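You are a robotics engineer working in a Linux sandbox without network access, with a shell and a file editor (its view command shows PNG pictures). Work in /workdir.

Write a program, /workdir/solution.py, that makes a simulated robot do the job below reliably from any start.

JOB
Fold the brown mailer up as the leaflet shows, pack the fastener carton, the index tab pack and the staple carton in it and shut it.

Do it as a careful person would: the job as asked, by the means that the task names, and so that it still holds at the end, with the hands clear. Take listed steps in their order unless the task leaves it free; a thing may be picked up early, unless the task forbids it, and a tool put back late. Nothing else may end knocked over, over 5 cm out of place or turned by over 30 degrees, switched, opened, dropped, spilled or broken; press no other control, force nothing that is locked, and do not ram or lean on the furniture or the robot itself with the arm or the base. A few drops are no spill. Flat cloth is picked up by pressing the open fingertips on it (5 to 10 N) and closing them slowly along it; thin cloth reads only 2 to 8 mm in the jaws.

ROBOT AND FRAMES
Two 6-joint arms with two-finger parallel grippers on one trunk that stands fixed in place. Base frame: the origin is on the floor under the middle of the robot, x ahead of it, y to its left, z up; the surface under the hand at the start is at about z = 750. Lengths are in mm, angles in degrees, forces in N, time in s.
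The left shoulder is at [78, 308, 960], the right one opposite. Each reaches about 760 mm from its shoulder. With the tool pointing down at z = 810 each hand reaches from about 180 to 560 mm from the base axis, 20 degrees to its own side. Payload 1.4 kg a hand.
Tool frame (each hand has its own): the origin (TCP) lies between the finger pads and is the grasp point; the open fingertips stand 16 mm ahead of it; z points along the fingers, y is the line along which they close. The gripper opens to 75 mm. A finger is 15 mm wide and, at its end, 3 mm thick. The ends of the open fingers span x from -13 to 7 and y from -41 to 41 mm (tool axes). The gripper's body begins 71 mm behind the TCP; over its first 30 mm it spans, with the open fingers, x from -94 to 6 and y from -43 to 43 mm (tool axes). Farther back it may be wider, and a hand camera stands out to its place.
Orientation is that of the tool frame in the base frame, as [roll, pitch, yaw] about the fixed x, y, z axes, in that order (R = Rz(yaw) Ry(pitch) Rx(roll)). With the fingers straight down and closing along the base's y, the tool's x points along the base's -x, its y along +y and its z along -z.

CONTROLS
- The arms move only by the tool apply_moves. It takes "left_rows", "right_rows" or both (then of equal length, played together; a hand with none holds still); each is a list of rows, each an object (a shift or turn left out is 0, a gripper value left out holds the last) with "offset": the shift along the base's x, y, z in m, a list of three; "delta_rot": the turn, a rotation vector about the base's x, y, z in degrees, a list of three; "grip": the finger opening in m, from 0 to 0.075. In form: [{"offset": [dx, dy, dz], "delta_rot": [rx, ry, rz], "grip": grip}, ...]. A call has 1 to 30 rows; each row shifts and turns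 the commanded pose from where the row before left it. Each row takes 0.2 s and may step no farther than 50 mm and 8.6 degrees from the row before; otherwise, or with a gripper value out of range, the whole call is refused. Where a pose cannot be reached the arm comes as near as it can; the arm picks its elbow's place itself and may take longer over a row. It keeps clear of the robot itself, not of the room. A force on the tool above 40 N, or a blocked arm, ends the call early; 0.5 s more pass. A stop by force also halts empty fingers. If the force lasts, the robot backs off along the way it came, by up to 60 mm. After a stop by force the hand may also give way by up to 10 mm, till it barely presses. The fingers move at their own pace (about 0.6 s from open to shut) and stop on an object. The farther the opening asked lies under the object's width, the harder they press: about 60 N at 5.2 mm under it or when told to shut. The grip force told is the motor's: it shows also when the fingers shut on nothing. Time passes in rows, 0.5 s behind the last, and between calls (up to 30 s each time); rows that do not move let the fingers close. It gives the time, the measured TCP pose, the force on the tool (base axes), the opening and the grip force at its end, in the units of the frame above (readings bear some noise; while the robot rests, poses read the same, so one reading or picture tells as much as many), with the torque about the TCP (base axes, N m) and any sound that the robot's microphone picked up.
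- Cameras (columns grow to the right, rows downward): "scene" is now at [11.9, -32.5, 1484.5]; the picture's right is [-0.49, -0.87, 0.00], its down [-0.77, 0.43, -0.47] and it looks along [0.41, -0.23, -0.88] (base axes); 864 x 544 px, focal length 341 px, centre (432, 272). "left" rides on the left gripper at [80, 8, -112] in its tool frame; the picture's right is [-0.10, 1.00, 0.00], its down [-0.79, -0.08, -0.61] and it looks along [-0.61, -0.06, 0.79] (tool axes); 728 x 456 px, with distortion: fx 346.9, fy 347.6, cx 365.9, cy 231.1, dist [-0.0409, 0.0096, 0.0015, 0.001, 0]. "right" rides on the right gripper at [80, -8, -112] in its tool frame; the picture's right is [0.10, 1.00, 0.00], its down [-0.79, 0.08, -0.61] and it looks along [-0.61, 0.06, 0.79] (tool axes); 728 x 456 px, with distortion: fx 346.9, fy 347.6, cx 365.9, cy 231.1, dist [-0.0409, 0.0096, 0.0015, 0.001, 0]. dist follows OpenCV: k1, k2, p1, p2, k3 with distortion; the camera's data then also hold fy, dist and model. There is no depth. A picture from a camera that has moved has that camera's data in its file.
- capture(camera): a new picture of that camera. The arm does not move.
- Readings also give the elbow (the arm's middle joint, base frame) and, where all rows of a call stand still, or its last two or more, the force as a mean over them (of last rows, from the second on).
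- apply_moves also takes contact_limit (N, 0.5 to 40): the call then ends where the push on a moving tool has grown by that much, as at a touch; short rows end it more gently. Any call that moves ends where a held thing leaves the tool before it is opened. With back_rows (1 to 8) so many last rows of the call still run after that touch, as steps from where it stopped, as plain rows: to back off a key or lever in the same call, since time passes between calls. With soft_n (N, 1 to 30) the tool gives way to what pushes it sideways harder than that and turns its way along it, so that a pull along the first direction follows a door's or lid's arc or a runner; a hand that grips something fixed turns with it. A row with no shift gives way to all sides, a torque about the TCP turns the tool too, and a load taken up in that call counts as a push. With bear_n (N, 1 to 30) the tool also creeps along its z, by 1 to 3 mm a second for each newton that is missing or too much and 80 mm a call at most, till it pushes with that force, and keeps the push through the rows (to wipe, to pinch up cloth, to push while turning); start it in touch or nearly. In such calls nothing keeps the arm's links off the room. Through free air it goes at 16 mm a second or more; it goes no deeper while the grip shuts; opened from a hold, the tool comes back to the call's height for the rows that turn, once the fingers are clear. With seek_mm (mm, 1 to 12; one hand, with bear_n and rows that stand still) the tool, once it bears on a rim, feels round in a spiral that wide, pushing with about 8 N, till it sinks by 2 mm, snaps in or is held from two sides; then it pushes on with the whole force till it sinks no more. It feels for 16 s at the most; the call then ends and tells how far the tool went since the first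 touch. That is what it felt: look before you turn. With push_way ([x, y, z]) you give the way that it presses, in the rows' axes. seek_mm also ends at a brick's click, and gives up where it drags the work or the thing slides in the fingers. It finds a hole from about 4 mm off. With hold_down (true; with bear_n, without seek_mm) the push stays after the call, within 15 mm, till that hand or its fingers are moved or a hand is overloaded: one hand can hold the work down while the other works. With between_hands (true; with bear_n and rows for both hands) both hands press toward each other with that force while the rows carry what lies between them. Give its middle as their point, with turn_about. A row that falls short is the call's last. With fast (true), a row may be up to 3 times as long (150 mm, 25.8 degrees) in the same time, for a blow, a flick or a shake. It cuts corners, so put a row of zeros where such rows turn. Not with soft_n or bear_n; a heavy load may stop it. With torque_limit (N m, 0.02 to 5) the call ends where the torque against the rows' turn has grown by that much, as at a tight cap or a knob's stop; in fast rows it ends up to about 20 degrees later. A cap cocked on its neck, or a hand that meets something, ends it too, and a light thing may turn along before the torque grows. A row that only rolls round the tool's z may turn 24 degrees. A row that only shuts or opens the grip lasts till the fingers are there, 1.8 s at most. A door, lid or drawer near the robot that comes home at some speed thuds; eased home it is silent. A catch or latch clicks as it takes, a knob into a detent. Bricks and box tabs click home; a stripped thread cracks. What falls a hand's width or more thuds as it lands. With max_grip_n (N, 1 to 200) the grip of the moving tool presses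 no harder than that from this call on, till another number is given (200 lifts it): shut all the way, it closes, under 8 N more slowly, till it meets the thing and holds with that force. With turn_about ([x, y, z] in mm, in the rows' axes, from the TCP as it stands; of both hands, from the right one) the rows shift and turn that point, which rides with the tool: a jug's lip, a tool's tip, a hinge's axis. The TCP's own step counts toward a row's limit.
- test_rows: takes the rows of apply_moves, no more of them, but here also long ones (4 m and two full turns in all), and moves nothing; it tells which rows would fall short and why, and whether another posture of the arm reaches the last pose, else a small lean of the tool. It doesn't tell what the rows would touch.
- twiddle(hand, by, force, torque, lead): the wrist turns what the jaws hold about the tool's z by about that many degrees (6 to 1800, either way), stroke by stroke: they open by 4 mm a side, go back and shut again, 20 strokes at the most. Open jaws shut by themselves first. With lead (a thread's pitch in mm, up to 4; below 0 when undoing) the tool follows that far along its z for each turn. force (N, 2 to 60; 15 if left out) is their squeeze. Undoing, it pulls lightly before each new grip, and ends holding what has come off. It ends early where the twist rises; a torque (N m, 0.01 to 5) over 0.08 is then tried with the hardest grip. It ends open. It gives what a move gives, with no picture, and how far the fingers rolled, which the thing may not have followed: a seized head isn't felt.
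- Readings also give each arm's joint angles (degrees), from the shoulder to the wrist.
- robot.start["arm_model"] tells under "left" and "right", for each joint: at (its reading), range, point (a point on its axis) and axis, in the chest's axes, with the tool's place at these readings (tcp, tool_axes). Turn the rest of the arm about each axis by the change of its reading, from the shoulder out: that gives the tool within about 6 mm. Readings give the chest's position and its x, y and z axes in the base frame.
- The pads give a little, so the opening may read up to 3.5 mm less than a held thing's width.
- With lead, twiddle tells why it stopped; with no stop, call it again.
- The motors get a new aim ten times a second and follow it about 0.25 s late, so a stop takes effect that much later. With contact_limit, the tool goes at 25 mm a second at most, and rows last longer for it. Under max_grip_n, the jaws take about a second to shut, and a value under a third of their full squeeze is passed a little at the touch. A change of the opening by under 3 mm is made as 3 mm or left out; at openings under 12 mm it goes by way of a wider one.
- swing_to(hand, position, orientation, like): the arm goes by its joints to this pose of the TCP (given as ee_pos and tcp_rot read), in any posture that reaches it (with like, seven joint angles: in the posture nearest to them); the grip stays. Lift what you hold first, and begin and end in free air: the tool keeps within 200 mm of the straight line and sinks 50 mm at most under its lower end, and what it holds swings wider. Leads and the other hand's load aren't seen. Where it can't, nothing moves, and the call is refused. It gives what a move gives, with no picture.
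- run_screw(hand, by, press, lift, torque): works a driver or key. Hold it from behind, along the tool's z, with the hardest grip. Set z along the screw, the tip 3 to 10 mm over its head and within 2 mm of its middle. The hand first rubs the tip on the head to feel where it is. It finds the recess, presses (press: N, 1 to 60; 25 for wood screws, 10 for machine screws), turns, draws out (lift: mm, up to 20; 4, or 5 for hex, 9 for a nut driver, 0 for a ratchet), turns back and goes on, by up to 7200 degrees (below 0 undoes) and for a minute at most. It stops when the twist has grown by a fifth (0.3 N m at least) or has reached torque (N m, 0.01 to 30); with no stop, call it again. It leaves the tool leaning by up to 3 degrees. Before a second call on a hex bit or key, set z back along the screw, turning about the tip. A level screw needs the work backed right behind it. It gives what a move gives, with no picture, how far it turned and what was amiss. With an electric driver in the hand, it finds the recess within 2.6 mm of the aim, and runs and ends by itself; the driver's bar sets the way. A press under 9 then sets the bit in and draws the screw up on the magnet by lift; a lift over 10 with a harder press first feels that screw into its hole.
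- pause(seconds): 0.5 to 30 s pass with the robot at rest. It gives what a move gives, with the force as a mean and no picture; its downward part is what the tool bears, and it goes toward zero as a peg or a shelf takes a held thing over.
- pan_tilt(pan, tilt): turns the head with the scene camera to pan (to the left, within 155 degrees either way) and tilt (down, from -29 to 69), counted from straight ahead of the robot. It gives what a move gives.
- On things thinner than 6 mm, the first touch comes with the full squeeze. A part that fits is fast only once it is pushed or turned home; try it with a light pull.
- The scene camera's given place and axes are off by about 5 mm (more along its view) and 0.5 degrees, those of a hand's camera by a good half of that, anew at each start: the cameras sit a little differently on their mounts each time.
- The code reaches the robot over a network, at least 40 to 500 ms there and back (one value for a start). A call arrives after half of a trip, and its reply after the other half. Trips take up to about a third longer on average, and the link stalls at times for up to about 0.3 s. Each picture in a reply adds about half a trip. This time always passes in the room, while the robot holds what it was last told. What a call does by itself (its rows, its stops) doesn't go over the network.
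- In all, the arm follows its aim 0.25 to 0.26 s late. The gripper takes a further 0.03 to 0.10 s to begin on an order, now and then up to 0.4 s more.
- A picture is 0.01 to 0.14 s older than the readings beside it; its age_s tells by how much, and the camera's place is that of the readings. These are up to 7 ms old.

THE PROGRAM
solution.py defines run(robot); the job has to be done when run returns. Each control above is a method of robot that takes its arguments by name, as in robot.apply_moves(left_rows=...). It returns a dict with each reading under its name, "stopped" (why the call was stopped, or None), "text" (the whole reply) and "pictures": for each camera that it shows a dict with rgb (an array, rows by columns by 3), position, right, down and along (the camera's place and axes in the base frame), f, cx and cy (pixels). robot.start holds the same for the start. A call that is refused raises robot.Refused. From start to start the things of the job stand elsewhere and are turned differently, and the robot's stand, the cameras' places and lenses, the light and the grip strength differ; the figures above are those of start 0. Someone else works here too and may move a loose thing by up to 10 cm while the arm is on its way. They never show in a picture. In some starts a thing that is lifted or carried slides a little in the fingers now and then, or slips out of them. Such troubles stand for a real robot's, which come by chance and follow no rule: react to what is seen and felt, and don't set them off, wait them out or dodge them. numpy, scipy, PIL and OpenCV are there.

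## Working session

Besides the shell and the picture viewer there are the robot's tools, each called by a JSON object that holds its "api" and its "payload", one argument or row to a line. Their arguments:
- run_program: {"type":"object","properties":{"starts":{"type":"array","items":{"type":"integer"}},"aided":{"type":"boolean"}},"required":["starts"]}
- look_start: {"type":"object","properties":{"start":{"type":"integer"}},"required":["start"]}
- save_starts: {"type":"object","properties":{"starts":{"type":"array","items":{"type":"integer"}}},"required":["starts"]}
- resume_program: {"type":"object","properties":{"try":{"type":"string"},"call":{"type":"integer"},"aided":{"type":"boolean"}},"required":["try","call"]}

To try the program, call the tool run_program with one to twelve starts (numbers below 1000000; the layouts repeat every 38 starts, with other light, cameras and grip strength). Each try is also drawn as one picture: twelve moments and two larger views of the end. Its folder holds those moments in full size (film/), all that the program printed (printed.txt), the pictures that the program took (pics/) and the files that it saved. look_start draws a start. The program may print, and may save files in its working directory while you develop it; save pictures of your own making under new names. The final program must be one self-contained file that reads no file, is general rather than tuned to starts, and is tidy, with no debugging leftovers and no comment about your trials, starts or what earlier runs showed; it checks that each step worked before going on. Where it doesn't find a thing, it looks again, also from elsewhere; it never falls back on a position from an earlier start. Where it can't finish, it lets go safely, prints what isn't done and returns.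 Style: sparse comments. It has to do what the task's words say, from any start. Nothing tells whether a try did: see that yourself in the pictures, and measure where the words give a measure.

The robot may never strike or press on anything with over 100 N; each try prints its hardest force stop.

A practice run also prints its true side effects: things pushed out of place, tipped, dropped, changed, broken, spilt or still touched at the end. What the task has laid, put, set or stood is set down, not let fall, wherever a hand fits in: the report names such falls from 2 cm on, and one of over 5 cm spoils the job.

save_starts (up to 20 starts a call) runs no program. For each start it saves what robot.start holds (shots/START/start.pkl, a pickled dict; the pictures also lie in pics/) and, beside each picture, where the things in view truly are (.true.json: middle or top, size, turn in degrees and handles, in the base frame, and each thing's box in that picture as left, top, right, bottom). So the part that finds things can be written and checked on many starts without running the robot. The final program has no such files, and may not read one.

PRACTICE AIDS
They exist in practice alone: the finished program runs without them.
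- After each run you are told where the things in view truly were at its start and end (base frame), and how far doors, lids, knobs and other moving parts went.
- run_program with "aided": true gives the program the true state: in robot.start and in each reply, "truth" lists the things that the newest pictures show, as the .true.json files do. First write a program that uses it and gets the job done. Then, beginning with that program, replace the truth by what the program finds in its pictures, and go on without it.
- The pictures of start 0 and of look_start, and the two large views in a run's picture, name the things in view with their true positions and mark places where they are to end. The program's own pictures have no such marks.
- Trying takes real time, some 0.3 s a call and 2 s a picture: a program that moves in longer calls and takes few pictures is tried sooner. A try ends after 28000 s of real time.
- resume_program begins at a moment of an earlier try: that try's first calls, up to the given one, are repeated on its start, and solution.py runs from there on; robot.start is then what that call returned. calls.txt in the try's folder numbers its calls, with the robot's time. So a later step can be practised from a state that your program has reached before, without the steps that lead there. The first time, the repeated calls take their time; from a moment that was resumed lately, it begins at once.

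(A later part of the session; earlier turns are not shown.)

```bash
cd /workdir; cat src/b_box.py src/c_cam.py
```

```text
from a_base import *


# ---------------------------------------------------------------- the mailer
# Its frame: u to the right, v to the back, the origin under the middle of its base.
# The base's own fold is how far it is tipped up about its back crease.

def arc(centre, r, a0, a1, n=5):
    return [(centre[0] + r * cosd(a), centre[1] + r * sind(a)) for a in np.linspace(a0, a1, n)]


def mirrored(points):
    return [(-u, v) for u, v in points[::-1]]


SIDE = {1: 'right', -1: 'left'}
EAR = [(89.9, 60.5), (140, 61), (143.3, 64.5), (143.3, 109), (118, 123.7), (89.9, 124.3)]
WING = [(82, 128), (92, 130.5), (105, 136.5), (118, 147), (130, 160), (142, 177), (142, 209), (82, 231)]
FLAP = [(78, 237.8)] + arc((62, 283.9), 16, 0, 90)


class Panel:
    """A stiff piece of the blank; it folds up about a line that lies `far` along `out`."""

    def __init__(self, parent, out, far, outline):
        self.parent, self.outline = parent, np.array(outline, float)
        self.out = vec(*out, 0)
        self.pivot = self.out * far + vec(0, 0, CARD / 2)

    def fold(self, angle):
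        R = rx(angle * self.out[1]) if self.out[1] else ry(-angle * self.out[0])
        return frame(self.pivot - R @ self.pivot, R)

    def sides(self):
        """Both ends and the outward normal of each side."""
        A, B = self.outline, np.roll(self.outline, -1, 0)
        N = (B - A)[:, ::-1] * (1, -1) / np.linalg.norm(B - A, axis=1, keepdims=True)
        return A, B, N


def panels():
    def box(u0, u1, v0, v1):
        return [(u0, v0), (u1, v0), (u1, v1), (u0, v1)]

    found = {'base': Panel(None, (0, -1), -57.5, box(-93.2, 93.2, -57.5, 57.5)),
             'front': Panel('base', (0, -1), 57.5, box(-89.9, 89.9, -126.2, -57.5)),
             'back': Panel('base', (0, 1), 57.5, box(-89.9, 89.9, 57.5, 126.6)),
             'lid': Panel('back', (0, 1), 126.6, box(-82, 82, 126.6, 237.8)),
             'flap': Panel('lid', (0, 1), 237.8, FLAP + mirrored(FLAP))}
    for s, side in SIDE.items():
        for name, parent, far, outline in (
                ('front ear', 'front', 89.9, [(u, -v) for u, v in EAR[::-1]]),
                ('back ear', 'back', 89.9, EAR),
                ('wing', 'lid', 82, WING),
                ('outer', 'base', 93.2, box(93.2, 162.3, -59, 59)),
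                ('top', side + ' outer', 162.3, box(162.3, 169.1, -54.5, 54.5)),
                ('inner', side + ' top', 169.1, [(169.1, -54.5), (234.5, -52.5), (234.5, 52.5), (169.1, 54.5)])):
            found[f'{side} {name}'] = Panel(parent, (s, 0), far, outline if s > 0 else mirrored(outline))
    return found


PANELS = panels()


def placed(folds, name):
    """The frame that takes a panel from its place in the flat blank to where the folds put it."""
    panel = PANELS[name]
    T = panel.fold(folds.get(name, 0))
    return T if panel.parent is None else placed(folds, panel.parent) @ T


def astride(heading, flip=1):
    """Jaws on both faces of a flat panel, the fingers pointing along it."""
    z, y = vec(cosd(heading), sind(heading), 0), vec(0, 0, flip)
    return np.c_[np.cross(y, z), y, z]
from b_box import *


# ---------------------------------------------------------------- pictures

def sample(img, uv, border=None):
    shape = uv.shape[:-1]
    uv = uv.reshape(1, -1, 2) if uv.ndim == 2 else uv
    how = dict(borderMode=cv2.BORDER_REPLICATE) if border is None else dict(borderValue=border)
    out = cv2.remap(img, uv.astype(np.float32), None, cv2.INTER_LINEAR, **how)
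    return out.reshape(shape + img.shape[2:])


class View:
    """A picture with its camera; T is the best known pose, told the one that the robot gave."""

    def __init__(self, name, data):
        self.name = name
        self.rgb = data['rgb']
        self.h, self.w = self.rgb.shape[:2]
        u, _, vt = np.linalg.svd(np.array([data['right'], data['down'], data['along']], float).T)
        self.T = self.told = frame(data['position'], u @ vt)
        self.f = vec(data['f'], data.get('fy', data['f']))
        self.centre = vec(data['cx'], data['cy'])
        self.dist = vec(*data.get('dist', [0] * 5))
        self.soft = cv2.GaussianBlur(self.rgb.astype(np.float32), (0, 0), 0.7)
        self.hidden = np.zeros((self.h, self.w), np.float32)

    def project(self, P, T=None):
        T = self.T if T is None else T
        c = (P - T[:3, 3]) @ T[:3, :3]
        z = np.maximum(c[..., 2], 1e-3)
        x, y = c[..., 0] / z, c[..., 1] / z
        k1, k2, p1, p2, k3 = self.dist
        r2 = np.minimum(x * x + y * y, 3)
        k = 1 + r2 * (k1 + r2 * (k2 + r2 * k3))
        xy = np.stack([x * k + 2 * p1 * x * y + p2 * (r2 + 2 * x * x),
                       y * k + p1 * (r2 + 2 * y * y) + 2 * p2 * x * y], -1)
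        return np.clip(xy * self.f + self.centre, -9000, 9000)

    def on_level(self, uv, z):
        K = np.array([[self.f[0], 0, self.centre[0]], [0, self.f[1], self.centre[1]], [0, 0, 1]])
        n = cv2.undistortPoints(np.asarray(uv, float).reshape(-1, 1, 2), K, self.dist).reshape(-1, 2)
        d = np.c_[n, np.ones(len(n))] @ self.T[:3, :3].T
        return self.T[:3, 3] + d * ((z - self.T[2, 3]) / d[:, 2:])

    def shows(self, uv):
        inside = (uv > 3).all(-1) & (uv < (self.w - 4, self.h - 4)).all(-1)
        return inside & (sample(self.hidden, uv) < .5)

    def hide(self, solids, grow, T=None):
        mask = np.zeros((self.h, self.w), np.uint8)
        for P in solids:
            cv2.fillConvexPoly(mask, cv2.convexHull(self.project(P, T).astype(np.int32)), 1)
        mask = cv2.dilate(mask, np.ones((2 * grow + 1,) * 2, np.uint8))
        self.hidden = np.maximum(self.hidden, mask)

    def from_above(self, T, us, vs):
        """The picture laid out on the plane of the frame T; rows run along vs."""
        U, V = np.meshgrid(us, vs)
        return sample(self.soft, self.project(apply(T, np.stack([U, V, 0 * U], -1))), 0)

    def colour_at(self, P):
        uv = self.project(P)
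        uv = uv[self.shows(uv)]
        if len(uv) < 5:
            raise Trouble('the mailer is out of sight')
        return np.median(sample(self.soft, uv), 0)

    def likeness(self, colour, shaded=False):
        """How much each pixel looks like the card; in shade it is darker and warmer."""
        d = np.log(self.soft + 6) - np.log(colour + 6).astype(np.float32)
        light = d.mean(-1)
        tint = d - light[..., None]
        like = np.exp(-(tint ** 2).sum(-1) / (2 * .13 ** 2)) * np.clip((light + 1.1) / .6, 0, 1)
        if shaded:
            warm = np.exp(-((tint - (.13, 0, -.13)) ** 2).sum(-1) / (2 * .09 ** 2))
            like = np.maximum(like, warm * np.interp(light, (-1.55, -1.25, -.6, -.3), (0, 1, 1, 0)))
        return like.astype(np.float32)

    def learn_card(self, colour):
        self.log, self.like = np.log(self.soft + 6), self.likeness(colour, shaded=True)


# ---------------------------------------------------------------- the flat blank

NOTCH = arc((0, -126.2), 10, 90, 0) + [(89, -126.2)]
SLOTS = [[(84.5, v), (84.5, v + 22), (88.3, v + 22), (88.3, v), (84.5, v)] for v in (19.5, -41.5)]
RIM = [NOTCH, [(u, -v) for u, v in EAR[:0:-1]], [(145, -59), (162, -59)],
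       [(164, -54.5), (234.5, -52.5), (234.5, -43)], [(234.5, -18), (234.5, 18)],
       [(234.5, 43), (234.5, 52.5), (164, 54.5)], [(162, 59), (145, 59)], EAR[1:], WING[1:], [(78, 242)] + FLAP[1:] + [(0, 299.9)]]


def edge_points(chains, step=4):
    """Points along the right half's cut edges and their mirror images, with outward normals."""
    points, normals = [], []
    for chain in chains:
        for a, b in zip(np.array(chain[:-1], float), np.array(chain[1:], float)):
            n = max(1, round(np.linalg.norm(b - a) / step))
            t = unit(b - a)
            for k in range(n):
                p = a + (b - a) * (k + .5) / n
                for s in (1, -1):
                    points.append((s * p[0], p[1], CARD))
                    normals.append((s * t[1], -t[0], 0))
    return np.array(points), np.array(normals)


BLANK_EDGE, BLANK_NORMAL = edge_points(RIM + SLOTS)
BLANK_FACE = np.array([(u, v, CARD) for u in range(-70, 71, 10) for v in range(-100, 220, 10)], float)


def spot_blank(view):
    """Rough pose of the flat blank, by its outline in a top view of the desk."""
    step = 4.
    xs, ys = np.arange(-150, 1100, step), np.arange(-850, 700, step)
    top = view.from_above(flat(0, 0, 0, TABLE + CARD), xs, ys)
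    light = np.log(top[..., 1] + top[..., 2] + 12)
    n = 85
    best = (-np.inf,)
    for yaw in np.arange(-180, 180, 3.):
        stencil = np.zeros((2 * n + 1,) * 2, np.float32)
        for s in (1, -1):
            ij = np.rint((BLANK_EDGE - 6 * s * BLANK_NORMAL) @ rz(yaw).T / step).astype(int) + n
            np.add.at(stencil, (ij[:, 1], ij[:, 0]), s)
        score = cv2.matchTemplate(light, stencil, cv2.TM_CCORR)
        j, i = np.unravel_index(score.argmax(), score.shape)
        best = max(best, (score[j, i], xs[i + n], ys[j + n], yaw))
    return flat(*best[1:])


def swing_onto_blank(view, M, like, span=72):
    """Turns a camera's pose till the blank's outline roughly covers what the picture shows."""
    like = np.where(view.hidden > 0, np.nan, cv2.GaussianBlur(like, (0, 0), 3)).astype(np.float32)
    steps = np.arange(-span, span + 1, 4.)
    shifts = np.stack(np.meshgrid(steps, steps), -1).reshape(-1, 1, 2)
    inner, outer = (apply(M, (BLANK_EDGE + s * BLANK_NORMAL)[::3]) for s in (-4, 4))
    best = (-np.inf,)
    for roll in (-5, -2.5, 0, 2.5, 5):
        T = view.T @ frame(R=rz(roll))
        a, b = (sample(like, view.project(P, T)[None] + shifts, np.nan) for P in (inner, outer))
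        score = np.nansum(a - b, 1)
        best = max(best, (score.max(), roll, *shifts[score.argmax(), 0]))
    _, roll, du, dv = best
    tilt = np.degrees(vec(.9 * dv, -.85 * du, 0) / view.f[0])
    return view.T @ frame(R=rz(roll) @ from_rotvec(tilt))


def find_edges(view, like, colour, uv, normal, reach):
    """For each point, how far along its normal the card ends, and whether an end was seen."""
    s = np.arange(-reach - 2, reach + 2.1, .5)
    line = uv[:, None] + normal[:, None] * s[None, :, None]
    card, rgb = sample(like, line), sample(view.soft, line)
    strength = np.linalg.norm(rgb[:, 2:-6] - rgb[:, 6:-2], axis=-1) / np.linalg.norm(colour)
    strength *= np.clip(card[:, :-8] - .7 * card[:, 8:], 0, 1) * (sample(view.hidden, line)[:, 4:-4] < .5)
    s = s[4:-4]
    i, k = np.arange(len(uv)), np.argmax(strength * (1 - .4 * (s / reach) ** 2), 1)
    slope = np.linalg.norm(rgb[:, 3:-5] - rgb[:, 5:-3], axis=-1)
    w = np.maximum(slope - .5 * slope[i, k][:, None], 0) * (np.abs(s[None] - s[k][:, None]) <= 2)
    return (w * s).sum(1) / (w.sum(1) + 1e-9), (strength[i, k] > .06) & (k > 0) & (k < len(s) - 1)


def fit_blank(view, M, reaches, rough=False):
    """The camera's pose relative to the flat blank, and the share of its outline that agrees."""
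    colour = view.colour_at(apply(M, BLANK_FACE))
    like = view.likeness(colour)
    T = inv(M) @ (swing_onto_blank(view, M, like) if rough else view.T)
    for reach in reaches:
        uv = view.project(BLANK_EDGE, T)
        seen = view.shows(uv)
        if seen.sum() < 40:
            return T, 0.
        P, N, uv = BLANK_EDGE[seen], BLANK_NORMAL[seen], uv[seen]
        along = view.project(P + np.cross((0, 0, .5), N), T) - uv
        normal = along[:, ::-1] * (1, -1) / (np.linalg.norm(along, axis=1, keepdims=True) + 1e-9)
        normal *= np.sign((normal * (view.project(P + .5 * N, T) - uv)).sum(1, keepdims=True))
        d, found = find_edges(view, like, colour, uv, normal, reach)
        target = uv + normal * d[:, None]
        for _ in range(4):
            def miss(x):
                moved = frame(T[:3, 3] + x[:3], from_rotvec(x[3:]) @ T[:3, :3])
                return ((target - view.project(P, moved)) * normal).sum(1)
            r = miss(np.zeros(6))
            J = np.array([(r - miss(e)) / .05 for e in .05 * np.eye(6)]).T
            w = found / (1 + (r / max(.5, reach / 4)) ** 2)
            x = np.linalg.solve(J.T @ (J * w[:, None]) + np.diag([.02] * 3 + [.3] * 3), J.T @ (w * r))
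            T = frame(T[:3, 3] + x[:3], from_rotvec(x[3:]) @ T[:3, :3])
    return T, (found & (np.abs(r) < 1)).mean()


def find_fingertips(view, opening):
    """Where the two fingertips stand out against the card: (tool point, pixel) pairs."""
    mount = camera_mount(view.name)
    grey = view.soft.sum(-1)
    found = []
    for s in (1, -1):
        tip = vec(6, s * (opening / 2 + 1.5), 15.3)
        uv = view.project(tip, mount)
        u0, v0 = int(uv[0]) - 32, int(uv[1]) - 32
        patch = cv2.resize(grey[v0:v0 + 80, u0:u0 + 64], None, fx=4, fy=4, interpolation=cv2.INTER_CUBIC)
        bright, dark = np.percentile(patch, 70), np.percentile(patch[240:], 8)
        _, labels, stats, _ = cv2.connectedComponentsWithStats((patch < (bright + dark) / 2).astype(np.uint8))
        if bright < 1.6 * dark or len(stats) < 2:
            continue
        blob = labels == 1 + stats[1:, cv2.CC_STAT_AREA].argmax()
        top = np.flatnonzero(blob.any(1))[0]
        if top < 8 or top > 240 or not (16 < blob[top + 16].sum() < 64 and blob[top + 60].sum() < 130):
            continue
        u = np.nonzero(blob[top:top + 10])[1].mean()
        found.append((tip, vec(u0 + (u + .5) / 4 - .5, v0 + top / 4 - .5)))
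    return found


# ---------------------------------------------------------------- the mailer at any stage

def rims(step=5):
    """Points round each panel: owner, place, outward normal, and the panel whose crease it lies on."""
    found = []
    for k, (name, panel) in enumerate(PANELS.items()):
        for a, b, n in zip(*panel.sides()):
            count = round(np.linalg.norm(b - a) / step)
            for p in a + (b - a) * (np.arange(count)[:, None] + .5) / max(count, 1):
                crease = -1
                for j, (other, o) in enumerate(PANELS.items()):
                    on_line = o.outline[np.abs((o.outline - o.pivot[:2]) @ o.out[:2]) < .1] @ np.abs(o.out[1::-1])
                    if (name in (other, o.parent) and o.parent and abs((p - o.pivot[:2]) @ o.out[:2]) < .1
                            and on_line.min() < p @ np.abs(o.out[1::-1]) < on_line.max()):
                        crease = j
                found.append((k, *p, CARD / 2, *n, 0, crease))
    found = np.array(found)
    return found[:, 0].astype(int), found[:, 1:4], found[:, 4:7], found[:, 7].astype(int)


RIM_OWNER, RIM_POINT, RIM_NORMAL, RIM_CREASE = rims()
NAMES = list(PANELS)
SIDES = [panel.sides() for panel in PANELS.values()]


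def frames_of(M, folds):
    T = {None: M}
    for name, panel in PANELS.items():
        T[name] = T[panel.parent] @ panel.fold(folds.get(name, 0))
    return np.array([T[name] for name in NAMES])


def carried(F, P):
    return np.einsum('nij,nj->ni', F[:, :3, :3], P) + F[:, :3, 3]


def first_hit(F, eye, P):
    """The panel that the ray from the eye through each point meets first, or -1."""
    near, which = np.full(len(P), np.inf), np.full(len(P), -1)
    for k, (T, (A, _, N)) in enumerate(zip(F, SIDES)):
        o, d = apply(inv(T), eye), (P - eye) @ T[:3, :3]
        t = (np.copysign(CARD / 2, o[2]) + CARD / 2 - o[2]) / (d[:, 2] + 1e-9)
        inside = ((o[:2] + t[:, None] * d[:, :2]) @ N.T < (A * N).sum(1) + .6).all(1)
        hit = inside & (t > 0) & (t < near)
        near[hit], which[hit] = t[hit], k
    return which


class Edges:
    """The mailer's edges that should show in a picture."""

    def __init__(self, view, M, folds, only=None):
        F, eye = frames_of(M, folds), view.T[:3, 3]
        bent = np.array([abs(folds.get(name, 0)) > 30 for name in NAMES] + [True])
        keep = bent[RIM_CREASE] & (True if only is None else np.isin(RIM_OWNER, [NAMES.index(n) for n in only]))
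        owner, local, outward = RIM_OWNER[keep], RIM_POINT[keep], RIM_NORMAL[keep]
        P, face = carried(F[owner], local), F[owner, :3, 2]
        out = np.einsum('nij,nj->ni', F[owner, :3, :3], outward)
        ray = (P - eye) / np.linalg.norm(P - eye, axis=1, keepdims=True)
        across = np.cross(ray, np.cross(face, out))
        across *= np.sign((across * out).sum(1, keepdims=True)) / (np.linalg.norm(across, axis=1, keepdims=True) + 1e-9)
        lift = CARD / 2 * np.sign((across * face).sum(1))
        P, local = P + lift[:, None] * face, local + lift[:, None] * (0, 0, 1)
        pixel = np.linalg.norm(P - eye, axis=1, keepdims=True) / view.f[0]
        own = first_hit(F, eye, P - (CARD + pixel) * across) == owner
        beyond = first_hit(F, eye, P + (1.5 + 2 * pixel) * across)
        alike = (beyond >= 0) & (np.abs((F[beyond, :3, 2] * face).sum(1)) > .94)
        uv = view.project(P)
        keep = own & ~alike & view.shows(uv)
        self.owner, self.local, self.uv, self.clear = owner[keep], local[keep], uv[keep], beyond[keep] < 0
        along = view.project(P + .5 * np.cross(face, out))[keep] - self.uv
        self.normal = along[:, ::-1] * (1, -1) / (np.linalg.norm(along, axis=1, keepdims=True) + 1e-9)
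        self.normal *= np.sign((self.normal * (view.project(P + across)[keep] - self.uv)).sum(1, keepdims=True))
        self.view = view

    def strength(self, s):
        """How much each point's surroundings, s pixels farther out, look like the card's edge."""
        view = self.view
        line = self.uv[:, None] + self.normal[:, None] * np.asarray(s, float)[None, :, None]
        step = self.normal[:, None]
        a, b = sample(view.log, line - step), sample(view.log, line + step)
        inside, outside = sample(view.like, line - 2 * step), sample(view.like, line + 2 * step)
        cut = np.linalg.norm(a - b, axis=-1) * (sample(view.hidden, line) < .5)
        return cut * np.where(self.clear[:, None], np.clip(inside - .7 * outside, 0, 1), inside * outside)

    def find(self, reach):
        s = np.arange(-reach - 1, reach + 1.1, .5)
        e = self.strength(s)
        i, k = np.arange(len(e)), np.argmax(e * (1 - .4 * (s / reach) ** 2), 1)
        w = np.maximum(e - .6 * e[i, k][:, None], 0) * (np.abs(s[None] - s[k][:, None]) <= 2)
        self.target = self.uv + self.normal * ((w * s).sum(1) / (w.sum(1) + 1e-9))[:, None]
        self.found = (e[i, k] > .05) & (k > 0) & (k < len(s) - 1)

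    def miss(self, F):
        return ((self.target - self.view.project(carried(F[self.owner], self.local))) * self.normal).sum(1)

    def score(self):
        return (np.clip(self.strength((-.7, 0, .7)).max(1) / .15, 0, 1) - .4).sum() if len(self.uv) else 0


def family(name):
    return [name] + [n for child, panel in PANELS.items() if panel.parent == name for n in family(child)]


def fit_mailer(views, M, folds, loose, reaches=(6, 4, 3, 2)):
    """Fits the mailer's place and the folds in loose (each with its spread) to pictures."""
    names = [n for n in loose if n in PANELS]
    spread = vec(*[loose.get('place', .01)] * 2, loose.get('place', .01) / 2, *[loose[n] for n in names])

    def state(x):
        return M @ frame((x[0], x[1], 0), rz(x[2])), {**folds, **{n: folds.get(n, 0) + d for n, d in zip(names, x[3:])}}

    x = 0 * spread
    for reach in reaches:
        edges = [e for e in (Edges(view, *state(x)) for view in views) if len(e.uv)]
        if not edges:
            raise Trouble('the mailer is out of sight')
        for e in edges:
            e.find(reach)

        def miss(x):
            F = frames_of(*state(x))
            return np.concatenate([e.miss(F) for e in edges])

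        found, r = np.concatenate([e.found for e in edges]), miss(x)
        J = np.array([(r - miss(x + d)) / .05 for d in .05 * np.eye(len(x))]).T
        step = 0 * x
        for _ in range(4):
            w = found / (1 + ((r - J @ step) / max(.5, reach / 4)) ** 2)
            step = np.linalg.solve(J.T @ (J * w[:, None]) + np.diag(spread ** -2), J.T @ (w * r) - x / spread ** 2)
        x = x + step
    good, owner = found & (np.abs(r - J @ step) < 1), np.concatenate([e.owner for e in edges])
    return *state(x), {n: (good[owner == k].sum(), (owner == k).sum()) for k, n in enumerate(NAMES)}


# ---------------------------------------------------------------- the goods

# Each carton's size, and sums of red, green and blue that are positive for its colour.
GOODS = {'fastener carton': ((100, 42, 17), [(-.5, -.5, .76), (0, -1, .9)]),
         'index tab pack': ((85, 45, 16), [(-1.5, 2.23, -1), (1, -.88, 0)]),
         'staple carton': ((65, 38, 16), [(-1, .86, 0), (0, .93, -1)])}
BOARD = 8
COMPASS = np.array([(cosd(a), sind(a)) for a in range(0, 360, 10)])


def corners(size):
    return np.array([(a * size[0] / 2, b * size[1] / 2, c * size[2]) for a in (-1, 1) for b in (-1, 1) for c in (0, 1)])


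def find_carton(view, name, level, near, within):
    """The frame of a lying carton's underside, by the outline of its colour; None where it doesn't show."""
    size, tests = GOODS[name]
    mask = (view.soft @ np.transpose(tests) > 2).all(-1) & (view.hidden < .5)
    mask = cv2.morphologyEx(mask.astype(np.uint8), cv2.MORPH_OPEN, np.ones((2, 2), np.uint8))
    glare = (view.soft[..., 2] > 140) & (view.soft[..., 2] > .88 * view.soft[..., 0])
    best = (4.5, None)
    for joined in (mask, mask | glare):
        labels = cv2.connectedComponents(cv2.dilate(joined, np.ones((3, 3), np.uint8)))[1] * mask
        for k in 1 + np.flatnonzero(np.bincount(labels.ravel())[1:] > 40):
            hull = cv2.convexHull(np.argwhere(labels == k)[:, ::-1].astype(np.float32))[:, 0] - .5
            centre, (a, b), turn = cv2.minAreaRect(view.on_level(hull, level + size[2])[:, :2].astype(np.float32))
            farthest = hull[(hull @ COMPASS.T).argmax(0)]
            free = view.shows(farthest + 3 * COMPASS)
            if not (.7 < max(a, b) / size[0] < 1.6 and .6 < min(a, b) / size[1] < 2 and free.sum() > 20
                    and np.linalg.norm(np.subtract(centre, near)) < within):
                continue

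            def miss(x):
                r = (view.project(apply(flat(*x, level), corners(size))) @ COMPASS.T).max(0) - (farthest * COMPASS).sum(1) - .5
                return np.where(r > 0, r / 2, r)[free]

            fit = least_squares(miss, (*centre, turn + 90 * (b > a)), loss='soft_l1', f_scale=.7)
            misfit = np.abs(fit.fun).mean() * np.linalg.norm(view.T[:3, 3] - (*centre, level)) / view.f[0]
            if misfit < best[0]:
                best = (misfit, flat(*fit.x, level))
    return best[1]
```

```bash
cd /workdir; cat src/d_rig.py src/dbg.py
```

```text
from c_cam import *


# ---------------------------------------------------------------- moving the arms

class To:
    """A place on a hand's way: the tool's pose, the opening, the push (N) and the speed (mm a second)."""

    def __init__(self, T, grip=None, push=(0, 0, 0), speed=120):
        self.T, self.grip, self.push, self.speed = T, grip, vec(*push), speed


def route(A, stops, about):
    rows = []
    for B in stops:
        grip = A.grip if B.grip is None else B.grip
        pace = B.speed / 5
        far = np.linalg.norm(apply(B.T, about) - apply(A.T, about))
        n = int(np.ceil(max(1, far / pace, gap(A.T, B.T)[1] / min(7, pace / 1.5), abs(grip - A.grip) / max(pace, 12),
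                            np.linalg.norm(B.push - A.push) / max(pace / 2, 2.5))))
        rows += [To(blend(A.T, B.T, t, about), A.grip + (grip - A.grip) * t, A.push + (B.push - A.push) * t)
                 for t in np.arange(1, n + 1) / n]
        A = rows[-1]
    return rows


class Rig:
    def __init__(self, robot):
        self.robot = robot
        self.arms = {h: Arm(h, robot.start) for h in HANDS}
        self.clicks = 0
        self.squeeze = 200
        self.sightings = []
        self.tips = []
        self.scene_error = np.eye(4)

    def call(self, name, **args):
        return getattr(self.robot, name)(**args)

    def here(self, hand):
        arm = self.arms[hand]
        return To(arm.goal, arm.grip, arm.push)

    def play(self, paths, free=False):
        """Plays rows of (true pose, grip) with each joint led by its friction."""
        n = max(map(len, paths.values()))
        plans = {}
        for h, path in paths.items():
            arm = self.arms[h]
            aim, way, plan = arm.aim, arm.way, []
            for row in path + path[-1:] * (n - len(path)):
                q = arm.joints_for(row.T)
                if slack(q) < -1:
                    raise Trouble(f'the {h} arm cannot reach {row.T[:3, 3].round()} {q.round()}')
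                way = np.clip(way + (q - aim) / .12, -1, 1)
                aim = q
                plan.append((aim, way, row.grip, row.push))
            plans[h] = plan
        self.send(plans)
        if free:
            for h in paths:
                arm = self.arms[h]
                for way in (1, -1):
                    short = np.clip((arm.aim + arm.PLAY * way - arm.q) * way, -.6, .6)
                    arm.lag[way] += .3 * short * (arm.way == way)

    def send(self, plans):
        """Plays steps of (joints, way, grip, push); where a thing merely slips from the jaws, it goes on."""
        rows, steps = {h: [] for h in plans}, []
        for k, step in enumerate(zip(*plans.values())):
            targets = {}
            for h, (aim, way, _, push) in zip(plans, step):
                arm = self.arms[h]
                q = aim + arm.lead(way) + give(h, aim + arm.offset, push, arm.point)
                q = np.clip(q, LIMITS[:, 0] + (1, 1, -4, .5, .5, .5), LIMITS[:, 1] - .5)
                targets[h] = forward(h, q)
            parts = int(max(np.ceil(max(np.divide(gap(self.arms[h].command, T), (49, 8.4)))) for h, T in targets.items()))
            parts = max(parts, 1)
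            steps += [k] * parts
            for h, (aim, way, grip, push) in zip(plans, step):
                arm = self.arms[h]
                row = {'offset': ((targets[h][:3, 3] - arm.command[:3, 3]) / parts / 1000).tolist(),
                       'delta_rot': (to_rotvec(targets[h][:3, :3] @ arm.command[:3, :3].T) / parts).tolist(),
                       'grip': float(np.clip(grip, 0, 75)) / 1000}
                rows[h] += [row] * parts
                arm.command, arm.aim, arm.way, arm.grip, arm.push = targets[h], aim, way, grip, push
        for a in range(0, len(steps), 30):
            reply = self.call('apply_moves', **{h + '_rows': r[a:a + 30] for h, r in rows.items()}, max_grip_n=self.squeeze)
            self.take(reply)
            why = reply['stopped']
            slipped = why and re.search(r'row (\d+).*left the tool', why)
            if slipped:
                k = steps[a + int(slipped[1]) - 1]
                for arm in self.arms.values():
                    arm.command = arm.reading
                still = {h: [(arm.aim, arm.way, arm.grip, arm.push)] * (steps[-1] + 1) for h, arm in self.arms.items()}
                return self.send({h: plan[k:] for h, plan in {**still, **plans}.items()})
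            if why:
                for arm in self.arms.values():
                    arm.stay()
            if why or 'out of reach' in reply['text']:
                raise Trouble(f"the arm was stopped ({why or 'out of reach'})")

    def take(self, reply):
        for arm in self.arms.values():
            arm.read(reply)
        self.clicks += sum(line.count('click') for line in reply['text'].split('\n') if line.startswith('heard'))

    def move(self, hand, *stops, free=False):
        self.play({hand: route(self.here(hand), stops, self.arms[hand].point)}, free)

    def both(self, stops):
        self.play({h: route(self.here(h), s, self.arms[h].point) for h, s in stops.items()})

    def swing(self, goals):
        """Takes hands through free air by their joints; goals holds a (pose, grip) for each."""
        paths = {}
        for h, (T, grip) in goals.items():
            arm = self.arms[h]
            q = arm.joints_for(T)
            n = int(np.ceil(max(np.abs(q - arm.aim).max() / 5, gap(arm.goal, T)[0] / 32, 1))) + 2
            ease = np.linspace(0, 1, n + 1)[1:]
            ease = .5 * ease + .25 * (1 - np.cos(np.pi * ease))
            paths[h] = [To(forward(h, arm.aim + (q - arm.aim) * t + arm.offset), arm.grip if grip is None else grip)
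                        for t in ease]
            paths[h].append(paths[h][-1])
        self.play(paths, free=True)

    def settle(self, *hands, within=1.2, tries=3):
        """Nudges joints that have stuck short of their aim or slid past it."""
        for _ in range(tries):
            plans = {}
            for h in hands:
                arm = self.arms[h]
                if gap(arm.pose, arm.goal)[0] < within:
                    continue
                miss = arm.aim + arm.offset - arm.true_joints(arm.q)
                way = np.where(np.abs(miss) > .12, np.sign(miss), arm.way)
                for s in (1, -1):
                    arm.lag[s] += (arm.way == s) * np.where(way == s, .8, .4) * np.clip(miss * s, -.6, .6)
                plans[h] = [(arm.aim, way, arm.grip, arm.push)] * 2
            if not plans:
                return
            self.send(plans)

    def follow(self, hand, stop, way, added):
        """Goes to a stop with some push added along a way, and gives the push that its lag calls for next."""
        arm = self.arms[hand]
        self.move(hand, To(stop.T, stop.grip, stop.push + added * way, stop.speed))
        lever = levers(hand, arm.q, arm.point)
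        stiffness = way @ np.linalg.solve(lever.T @ (lever / STIFFNESS[:, None]) / 1000 + np.eye(3), way)
        short = (apply(arm.goal, arm.point) - apply(arm.pose, arm.point)) @ way
        return np.clip(added + .45 * stiffness * short, -2.5, 2.5)

    def look(self, name):
        view = View(name, self.call('capture', camera=name)['pictures'][name])
        if name == 'scene':
            view.T = view.told @ self.scene_error
            return view
        arm = self.arms[name]
        view.q = inverse(name, view.told @ inv(camera_mount(name))) - arm.PLAY * arm.way
        view.T = forward(name, view.q + arm.offset) @ arm.mount
        view.hide(hand_solids(arm.opening), 12, arm.mount)
        return view

    def calibrate(self, guesses):
        """Fits the joints' offsets, the cameras' seats and each place of the blank to all sightings."""
        def unpack(x):
            offsets, seats = {}, {}
            for h, k in zip(HANDS, (0, 12)):
                mount = camera_mount(h)
                offsets[h] = x[k:k + 6]
                seats[h] = frame(mount[:3, 3] + x[k + 6:k + 9], from_rotvec(x[k + 9:k + 12]) @ mount[:3, :3])
            blanks = [flat(M[0, 3] + d[0], M[1, 3] + d[1], yaw_of(M) + d[2])
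                      for M, d in zip(guesses, x[24:].reshape(-1, 3))]
            return blanks, offsets, seats

        spread = np.r_[np.tile([1.2, 1, 1, 3, 2.5, 2.5, 3, 3, 3, .4, .4, .4], 2), np.tile([7, 7, .6], len(guesses))]

        def residuals(x):
            blanks, offsets, seats = unpack(x)
            r = [x / spread]
            for h, q, T, k in self.sightings:
                E = inv(forward(h, q + offsets[h])) @ blanks[k] @ T @ inv(seats[h])
                r += [E[:3, 3] / .8, to_rotvec(E[:3, :3]) / .25]
            for view, tip, uv in self.tips:
                r.append((view.project(tip, seats[view.name]) - uv) / .7)
            return np.concatenate(r)

        fit = least_squares(residuals, 0 * spread, loss='soft_l1', max_nfev=25)
        blanks, offsets, seats = unpack(fit.x)
        for h, arm in self.arms.items():
            arm.offset, arm.mount = offsets[h], seats[h]
        self.misfit = np.percentile(np.abs(fit.fun[len(spread):]), 80)
        return blanks[-1]

    def wait(self, seconds):
        self.take(self.call('pause', seconds=seconds))
import sys,pickle,os,time
from e_job import *
from PIL import Image
np.set_printoptions(precision=1,suppress=True,linewidth=200)
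SHORT={'front wall':'F','back wall':'B','left front ear':'lfe','right front ear':'rfe','left back ear':'lbe','right back ear':'rbe','left outer wall':'lo','right outer wall':'ro','left wall top':'lt','right wall top':'rt','left inner wall':'li','right inner wall':'ri','lid':'L','left lid wing':'lw','right lid wing':'rw','tuck flap':'T'}
class DRig(Rig):
    n=0; now=0; watch=(); full=False; truth={}; quiet=False
    def call(self,name,**args):
        r=super().call(name,**args); self.n+=1; self.now=r.get('time_s',self.now)
        self.truth={t['name'].replace('brown mailer ',''):t for t in r.get('truth',[])}
        if name!='capture':
            odd=[l for l in r['text'].split('\n') if not l.startswith(('time_s','left_','right_','chest','head pan','left joints','right joints'))]
            if odd: print('   !!',self.n,*odd)
        return r
    def state(self):
        t=self.truth; m=t.get('brown mailer')
        s=' '.join(f"{v}={t[k]['now']:.1f}" for k,v in SHORT.items() if k in t and (min(abs(t[k]['now']),abs(t[k]['now']-90))>1.5 or self.full or (k in self.watch)))
        return (f"M={m['centre'][0]:.0f},{m['centre'][1]:.0f},{m['centre'][2]:.0f} {m['yaw']:.0f} t{m['tilt']} " if m else '')+s
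    def tell(self,tag,M=np.eye(4),hands=HANDS,cams=('scene',)):
        tr={}
        for c in cams:
            v=self.look(c); tr.update(self.truth); Image.fromarray(v.rgb).save(f'v_{self.n:03d}_{tag.replace(" ","_")}_{c}.jpg',quality=90)
        if cams: self.truth=tr
        s=''
        for h in hands:
            a=self.arms[h]; s+=f" {h[0]}: p={apply(inv(M),a.pose[:3,3])} e={M[:3,:3].T@(a.pose[:3,3]-a.goal[:3,3])} o={a.opening:.0f}"
        print(f'#{self.n} {self.now:.0f}s {tag}:',self.state(),s)
    def save(self,name,**extra):
        d={k:v for k,v in self.__dict__.items() if k!='robot'}
        pickle.dump((d,extra),open(f'ck_{name}.pkl','wb')); print(f'== checkpoint {name} at call {self.n}')
    def load(self,run,name):
        d,extra=pickle.load(open(f'/workdir/runs/{run}/ck_{name}.pkl','rb')); self.__dict__.update(d)
        for a in self.arms.values(): a.__dict__.setdefault('push',np.zeros(3)); a.__dict__.setdefault('point',vec(2,0,16))
        return extra
def begin():
    sys.stdout=open('out.txt','w',buffering=1)
def tool(p,z,y,at=(0,0,0)):
    z=unit(z); y=unit(np.array(y,float)-z*(z@np.array(y,float))); R=np.c_[np.cross(y,z),y,z]
    return frame(np.array(p,float)-R@vec(*at),R)
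def link_frames(hand,T):
    q=inverse(hand,T); R=rz(q[0]); p=SHOULDER+R@vec(20,0,0); F=[]
    for turn,link in ((q[1],(0,0,264)),(q[2]-90,(245,0,60)),(q[3],(74,0,0))):
        R=R@ry(turn); p=p+R@vec(*link); F.append(frame(p,R))
    F.append(frame(p,R@rz(90-q[4])))
    F=[MIRROR@f for f in F] if hand=='left' else F
    return np.array(F[:3]+[F[3]]+[T@MIRROR if hand=='left' else T])
_link,_sph=pickle.load(open('/workdir/dev/spheres.pkl','rb'))
def spheres(hand,T):
    f=link_frames(hand,T)[_link]; return np.einsum('kij,kj->ki',f[:,:3,:3],_sph[:,:3])+f[:,:3,3]
def clear(L,R):
    A,B=spheres('left',L),spheres('right',R)
    return (np.linalg.norm(A[:,None]-B[None],axis=-1)-_sph[:,3][:,None]-_sph[:,3][None]).min()
def room(hand,T):
    s=spheres(hand,T); r=_sph[:,3]; use=_link>=2
    box=np.hypot(np.maximum(s[:,0]-160,0),np.maximum(s[:,2]-885,0))-r
    cyl=np.hypot(s[:,0]-60,s[:,1]-(300 if hand=='left' else -300))-r-62
    return min(box[use].min(),cyl[use].min())

class DJob(Job):
    forces=False; errors=False
    def note(self,tag,*cams):
        rig=self.rig; tr=dict(rig.truth)
        for c in cams:
            v=rig.look(c); tr.update(rig.truth); Image.fromarray(v.rgb).save(f'v_{rig.n:03d}_{tag.split()[0]}_{c}.jpg',quality=90)
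            v.soft=None; v.hidden=v.hidden.astype(np.uint8); pickle.dump((v,rig.truth,self.M,dict(self.folds)),open(f'v_{rig.n:03d}_{tag.split()[0]}_{c}.pkl','wb'))
        rig.truth=tr
        s=''
        for h in HANDS:
            p=self.where(h)
            if np.hypot(*p[:2])<330 and p[2]<190: s+=f" {h[0].upper()}{p}"+(f"o{rig.arms[h].opening:.0f}")+(f" F{self.M[:3,:3].T@rig.arms[h].force}" if self.forces else '')+(f" e{p-apply(inv(self.M)@rig.arms[h].goal,rig.arms[h].point)} p{self.M[:3,:3].T@rig.arms[h].push}" if self.errors else '')
        print(f'#{rig.n} {rig.now:.0f}s {tag}:',rig.state(),s)
    def save(self,name):
        for v,_,_ in self.rig.tips: v.rgb=v.soft=v.hidden=None
        self.rig.save(name,**{k:v for k,v in self.__dict__.items() if k!='rig'})
    def load(self,run,name):
        self.__dict__.update(self.rig.load(run,name))
def start(robot,run=None,name=None):
    begin(); job=DJob(DRig(robot))
    if run: job.load(run,name)
    return job

LONG={'front wall':'front','back wall':'back','lid':'lid','tuck flap':'flap'}
for _s in ('left','right'): LONG.update({f'{_s} front ear':f'{_s} front ear',f'{_s} back ear':f'{_s} back ear',f'{_s} outer wall':f'{_s} outer',f'{_s} wall top':f'{_s} top',f'{_s} inner wall':f'{_s} inner',f'{_s} lid wing':f'{_s} wing'})
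def true_folds(t): return {v:t[k]['now'] for k,v in LONG.items() if k in t}
def load_view(f):
    v,t,M,folds=pickle.load(open(f,'rb')); v.soft=cv2.GaussianBlur(v.rgb.astype(np.float32),(0,0),.7); v.hidden=v.hidden.astype(np.float32); return v,t,M,folds
def overlay(v,M,folds,z=3,pad=25):
    e=Edges(v,M,folds); e.find(2); lo=np.maximum(e.uv.min(0)-pad,0).astype(int); hi=(e.uv.max(0)+pad).astype(int)
    im=cv2.resize(v.rgb[lo[1]:hi[1],lo[0]:hi[0]],None,fx=z,fy=z,interpolation=cv2.INTER_CUBIC); r=np.abs(e.miss(frames_of(M,folds)))
    for p,f,d,c in zip(e.uv,e.found,r,e.clear): cv2.circle(im,tuple(((p-lo+.5)*z).astype(int)),1,((0,255,0) if c else (0,255,255)) if f and d<1 else (255,0,0),-1)
    return im
def sheet(ims,cols=3,file='/workdir/dev/v.png',w=None):
    w=w or 1400//cols; ims=[cv2.resize(i,(w,int(i.shape[0]*w/i.shape[1])),interpolation=cv2.INTER_AREA) for i in ims]; h=max(i.shape[0] for i in ims)
    W=np.zeros((h*((len(ims)+cols-1)//cols),w*cols,3),np.uint8)
    for k,i in enumerate(ims): W[k//cols*h:k//cols*h+i.shape[0],k%cols*w:(k%cols+1)*w]=i
    Image.fromarray(W).save(file)
```

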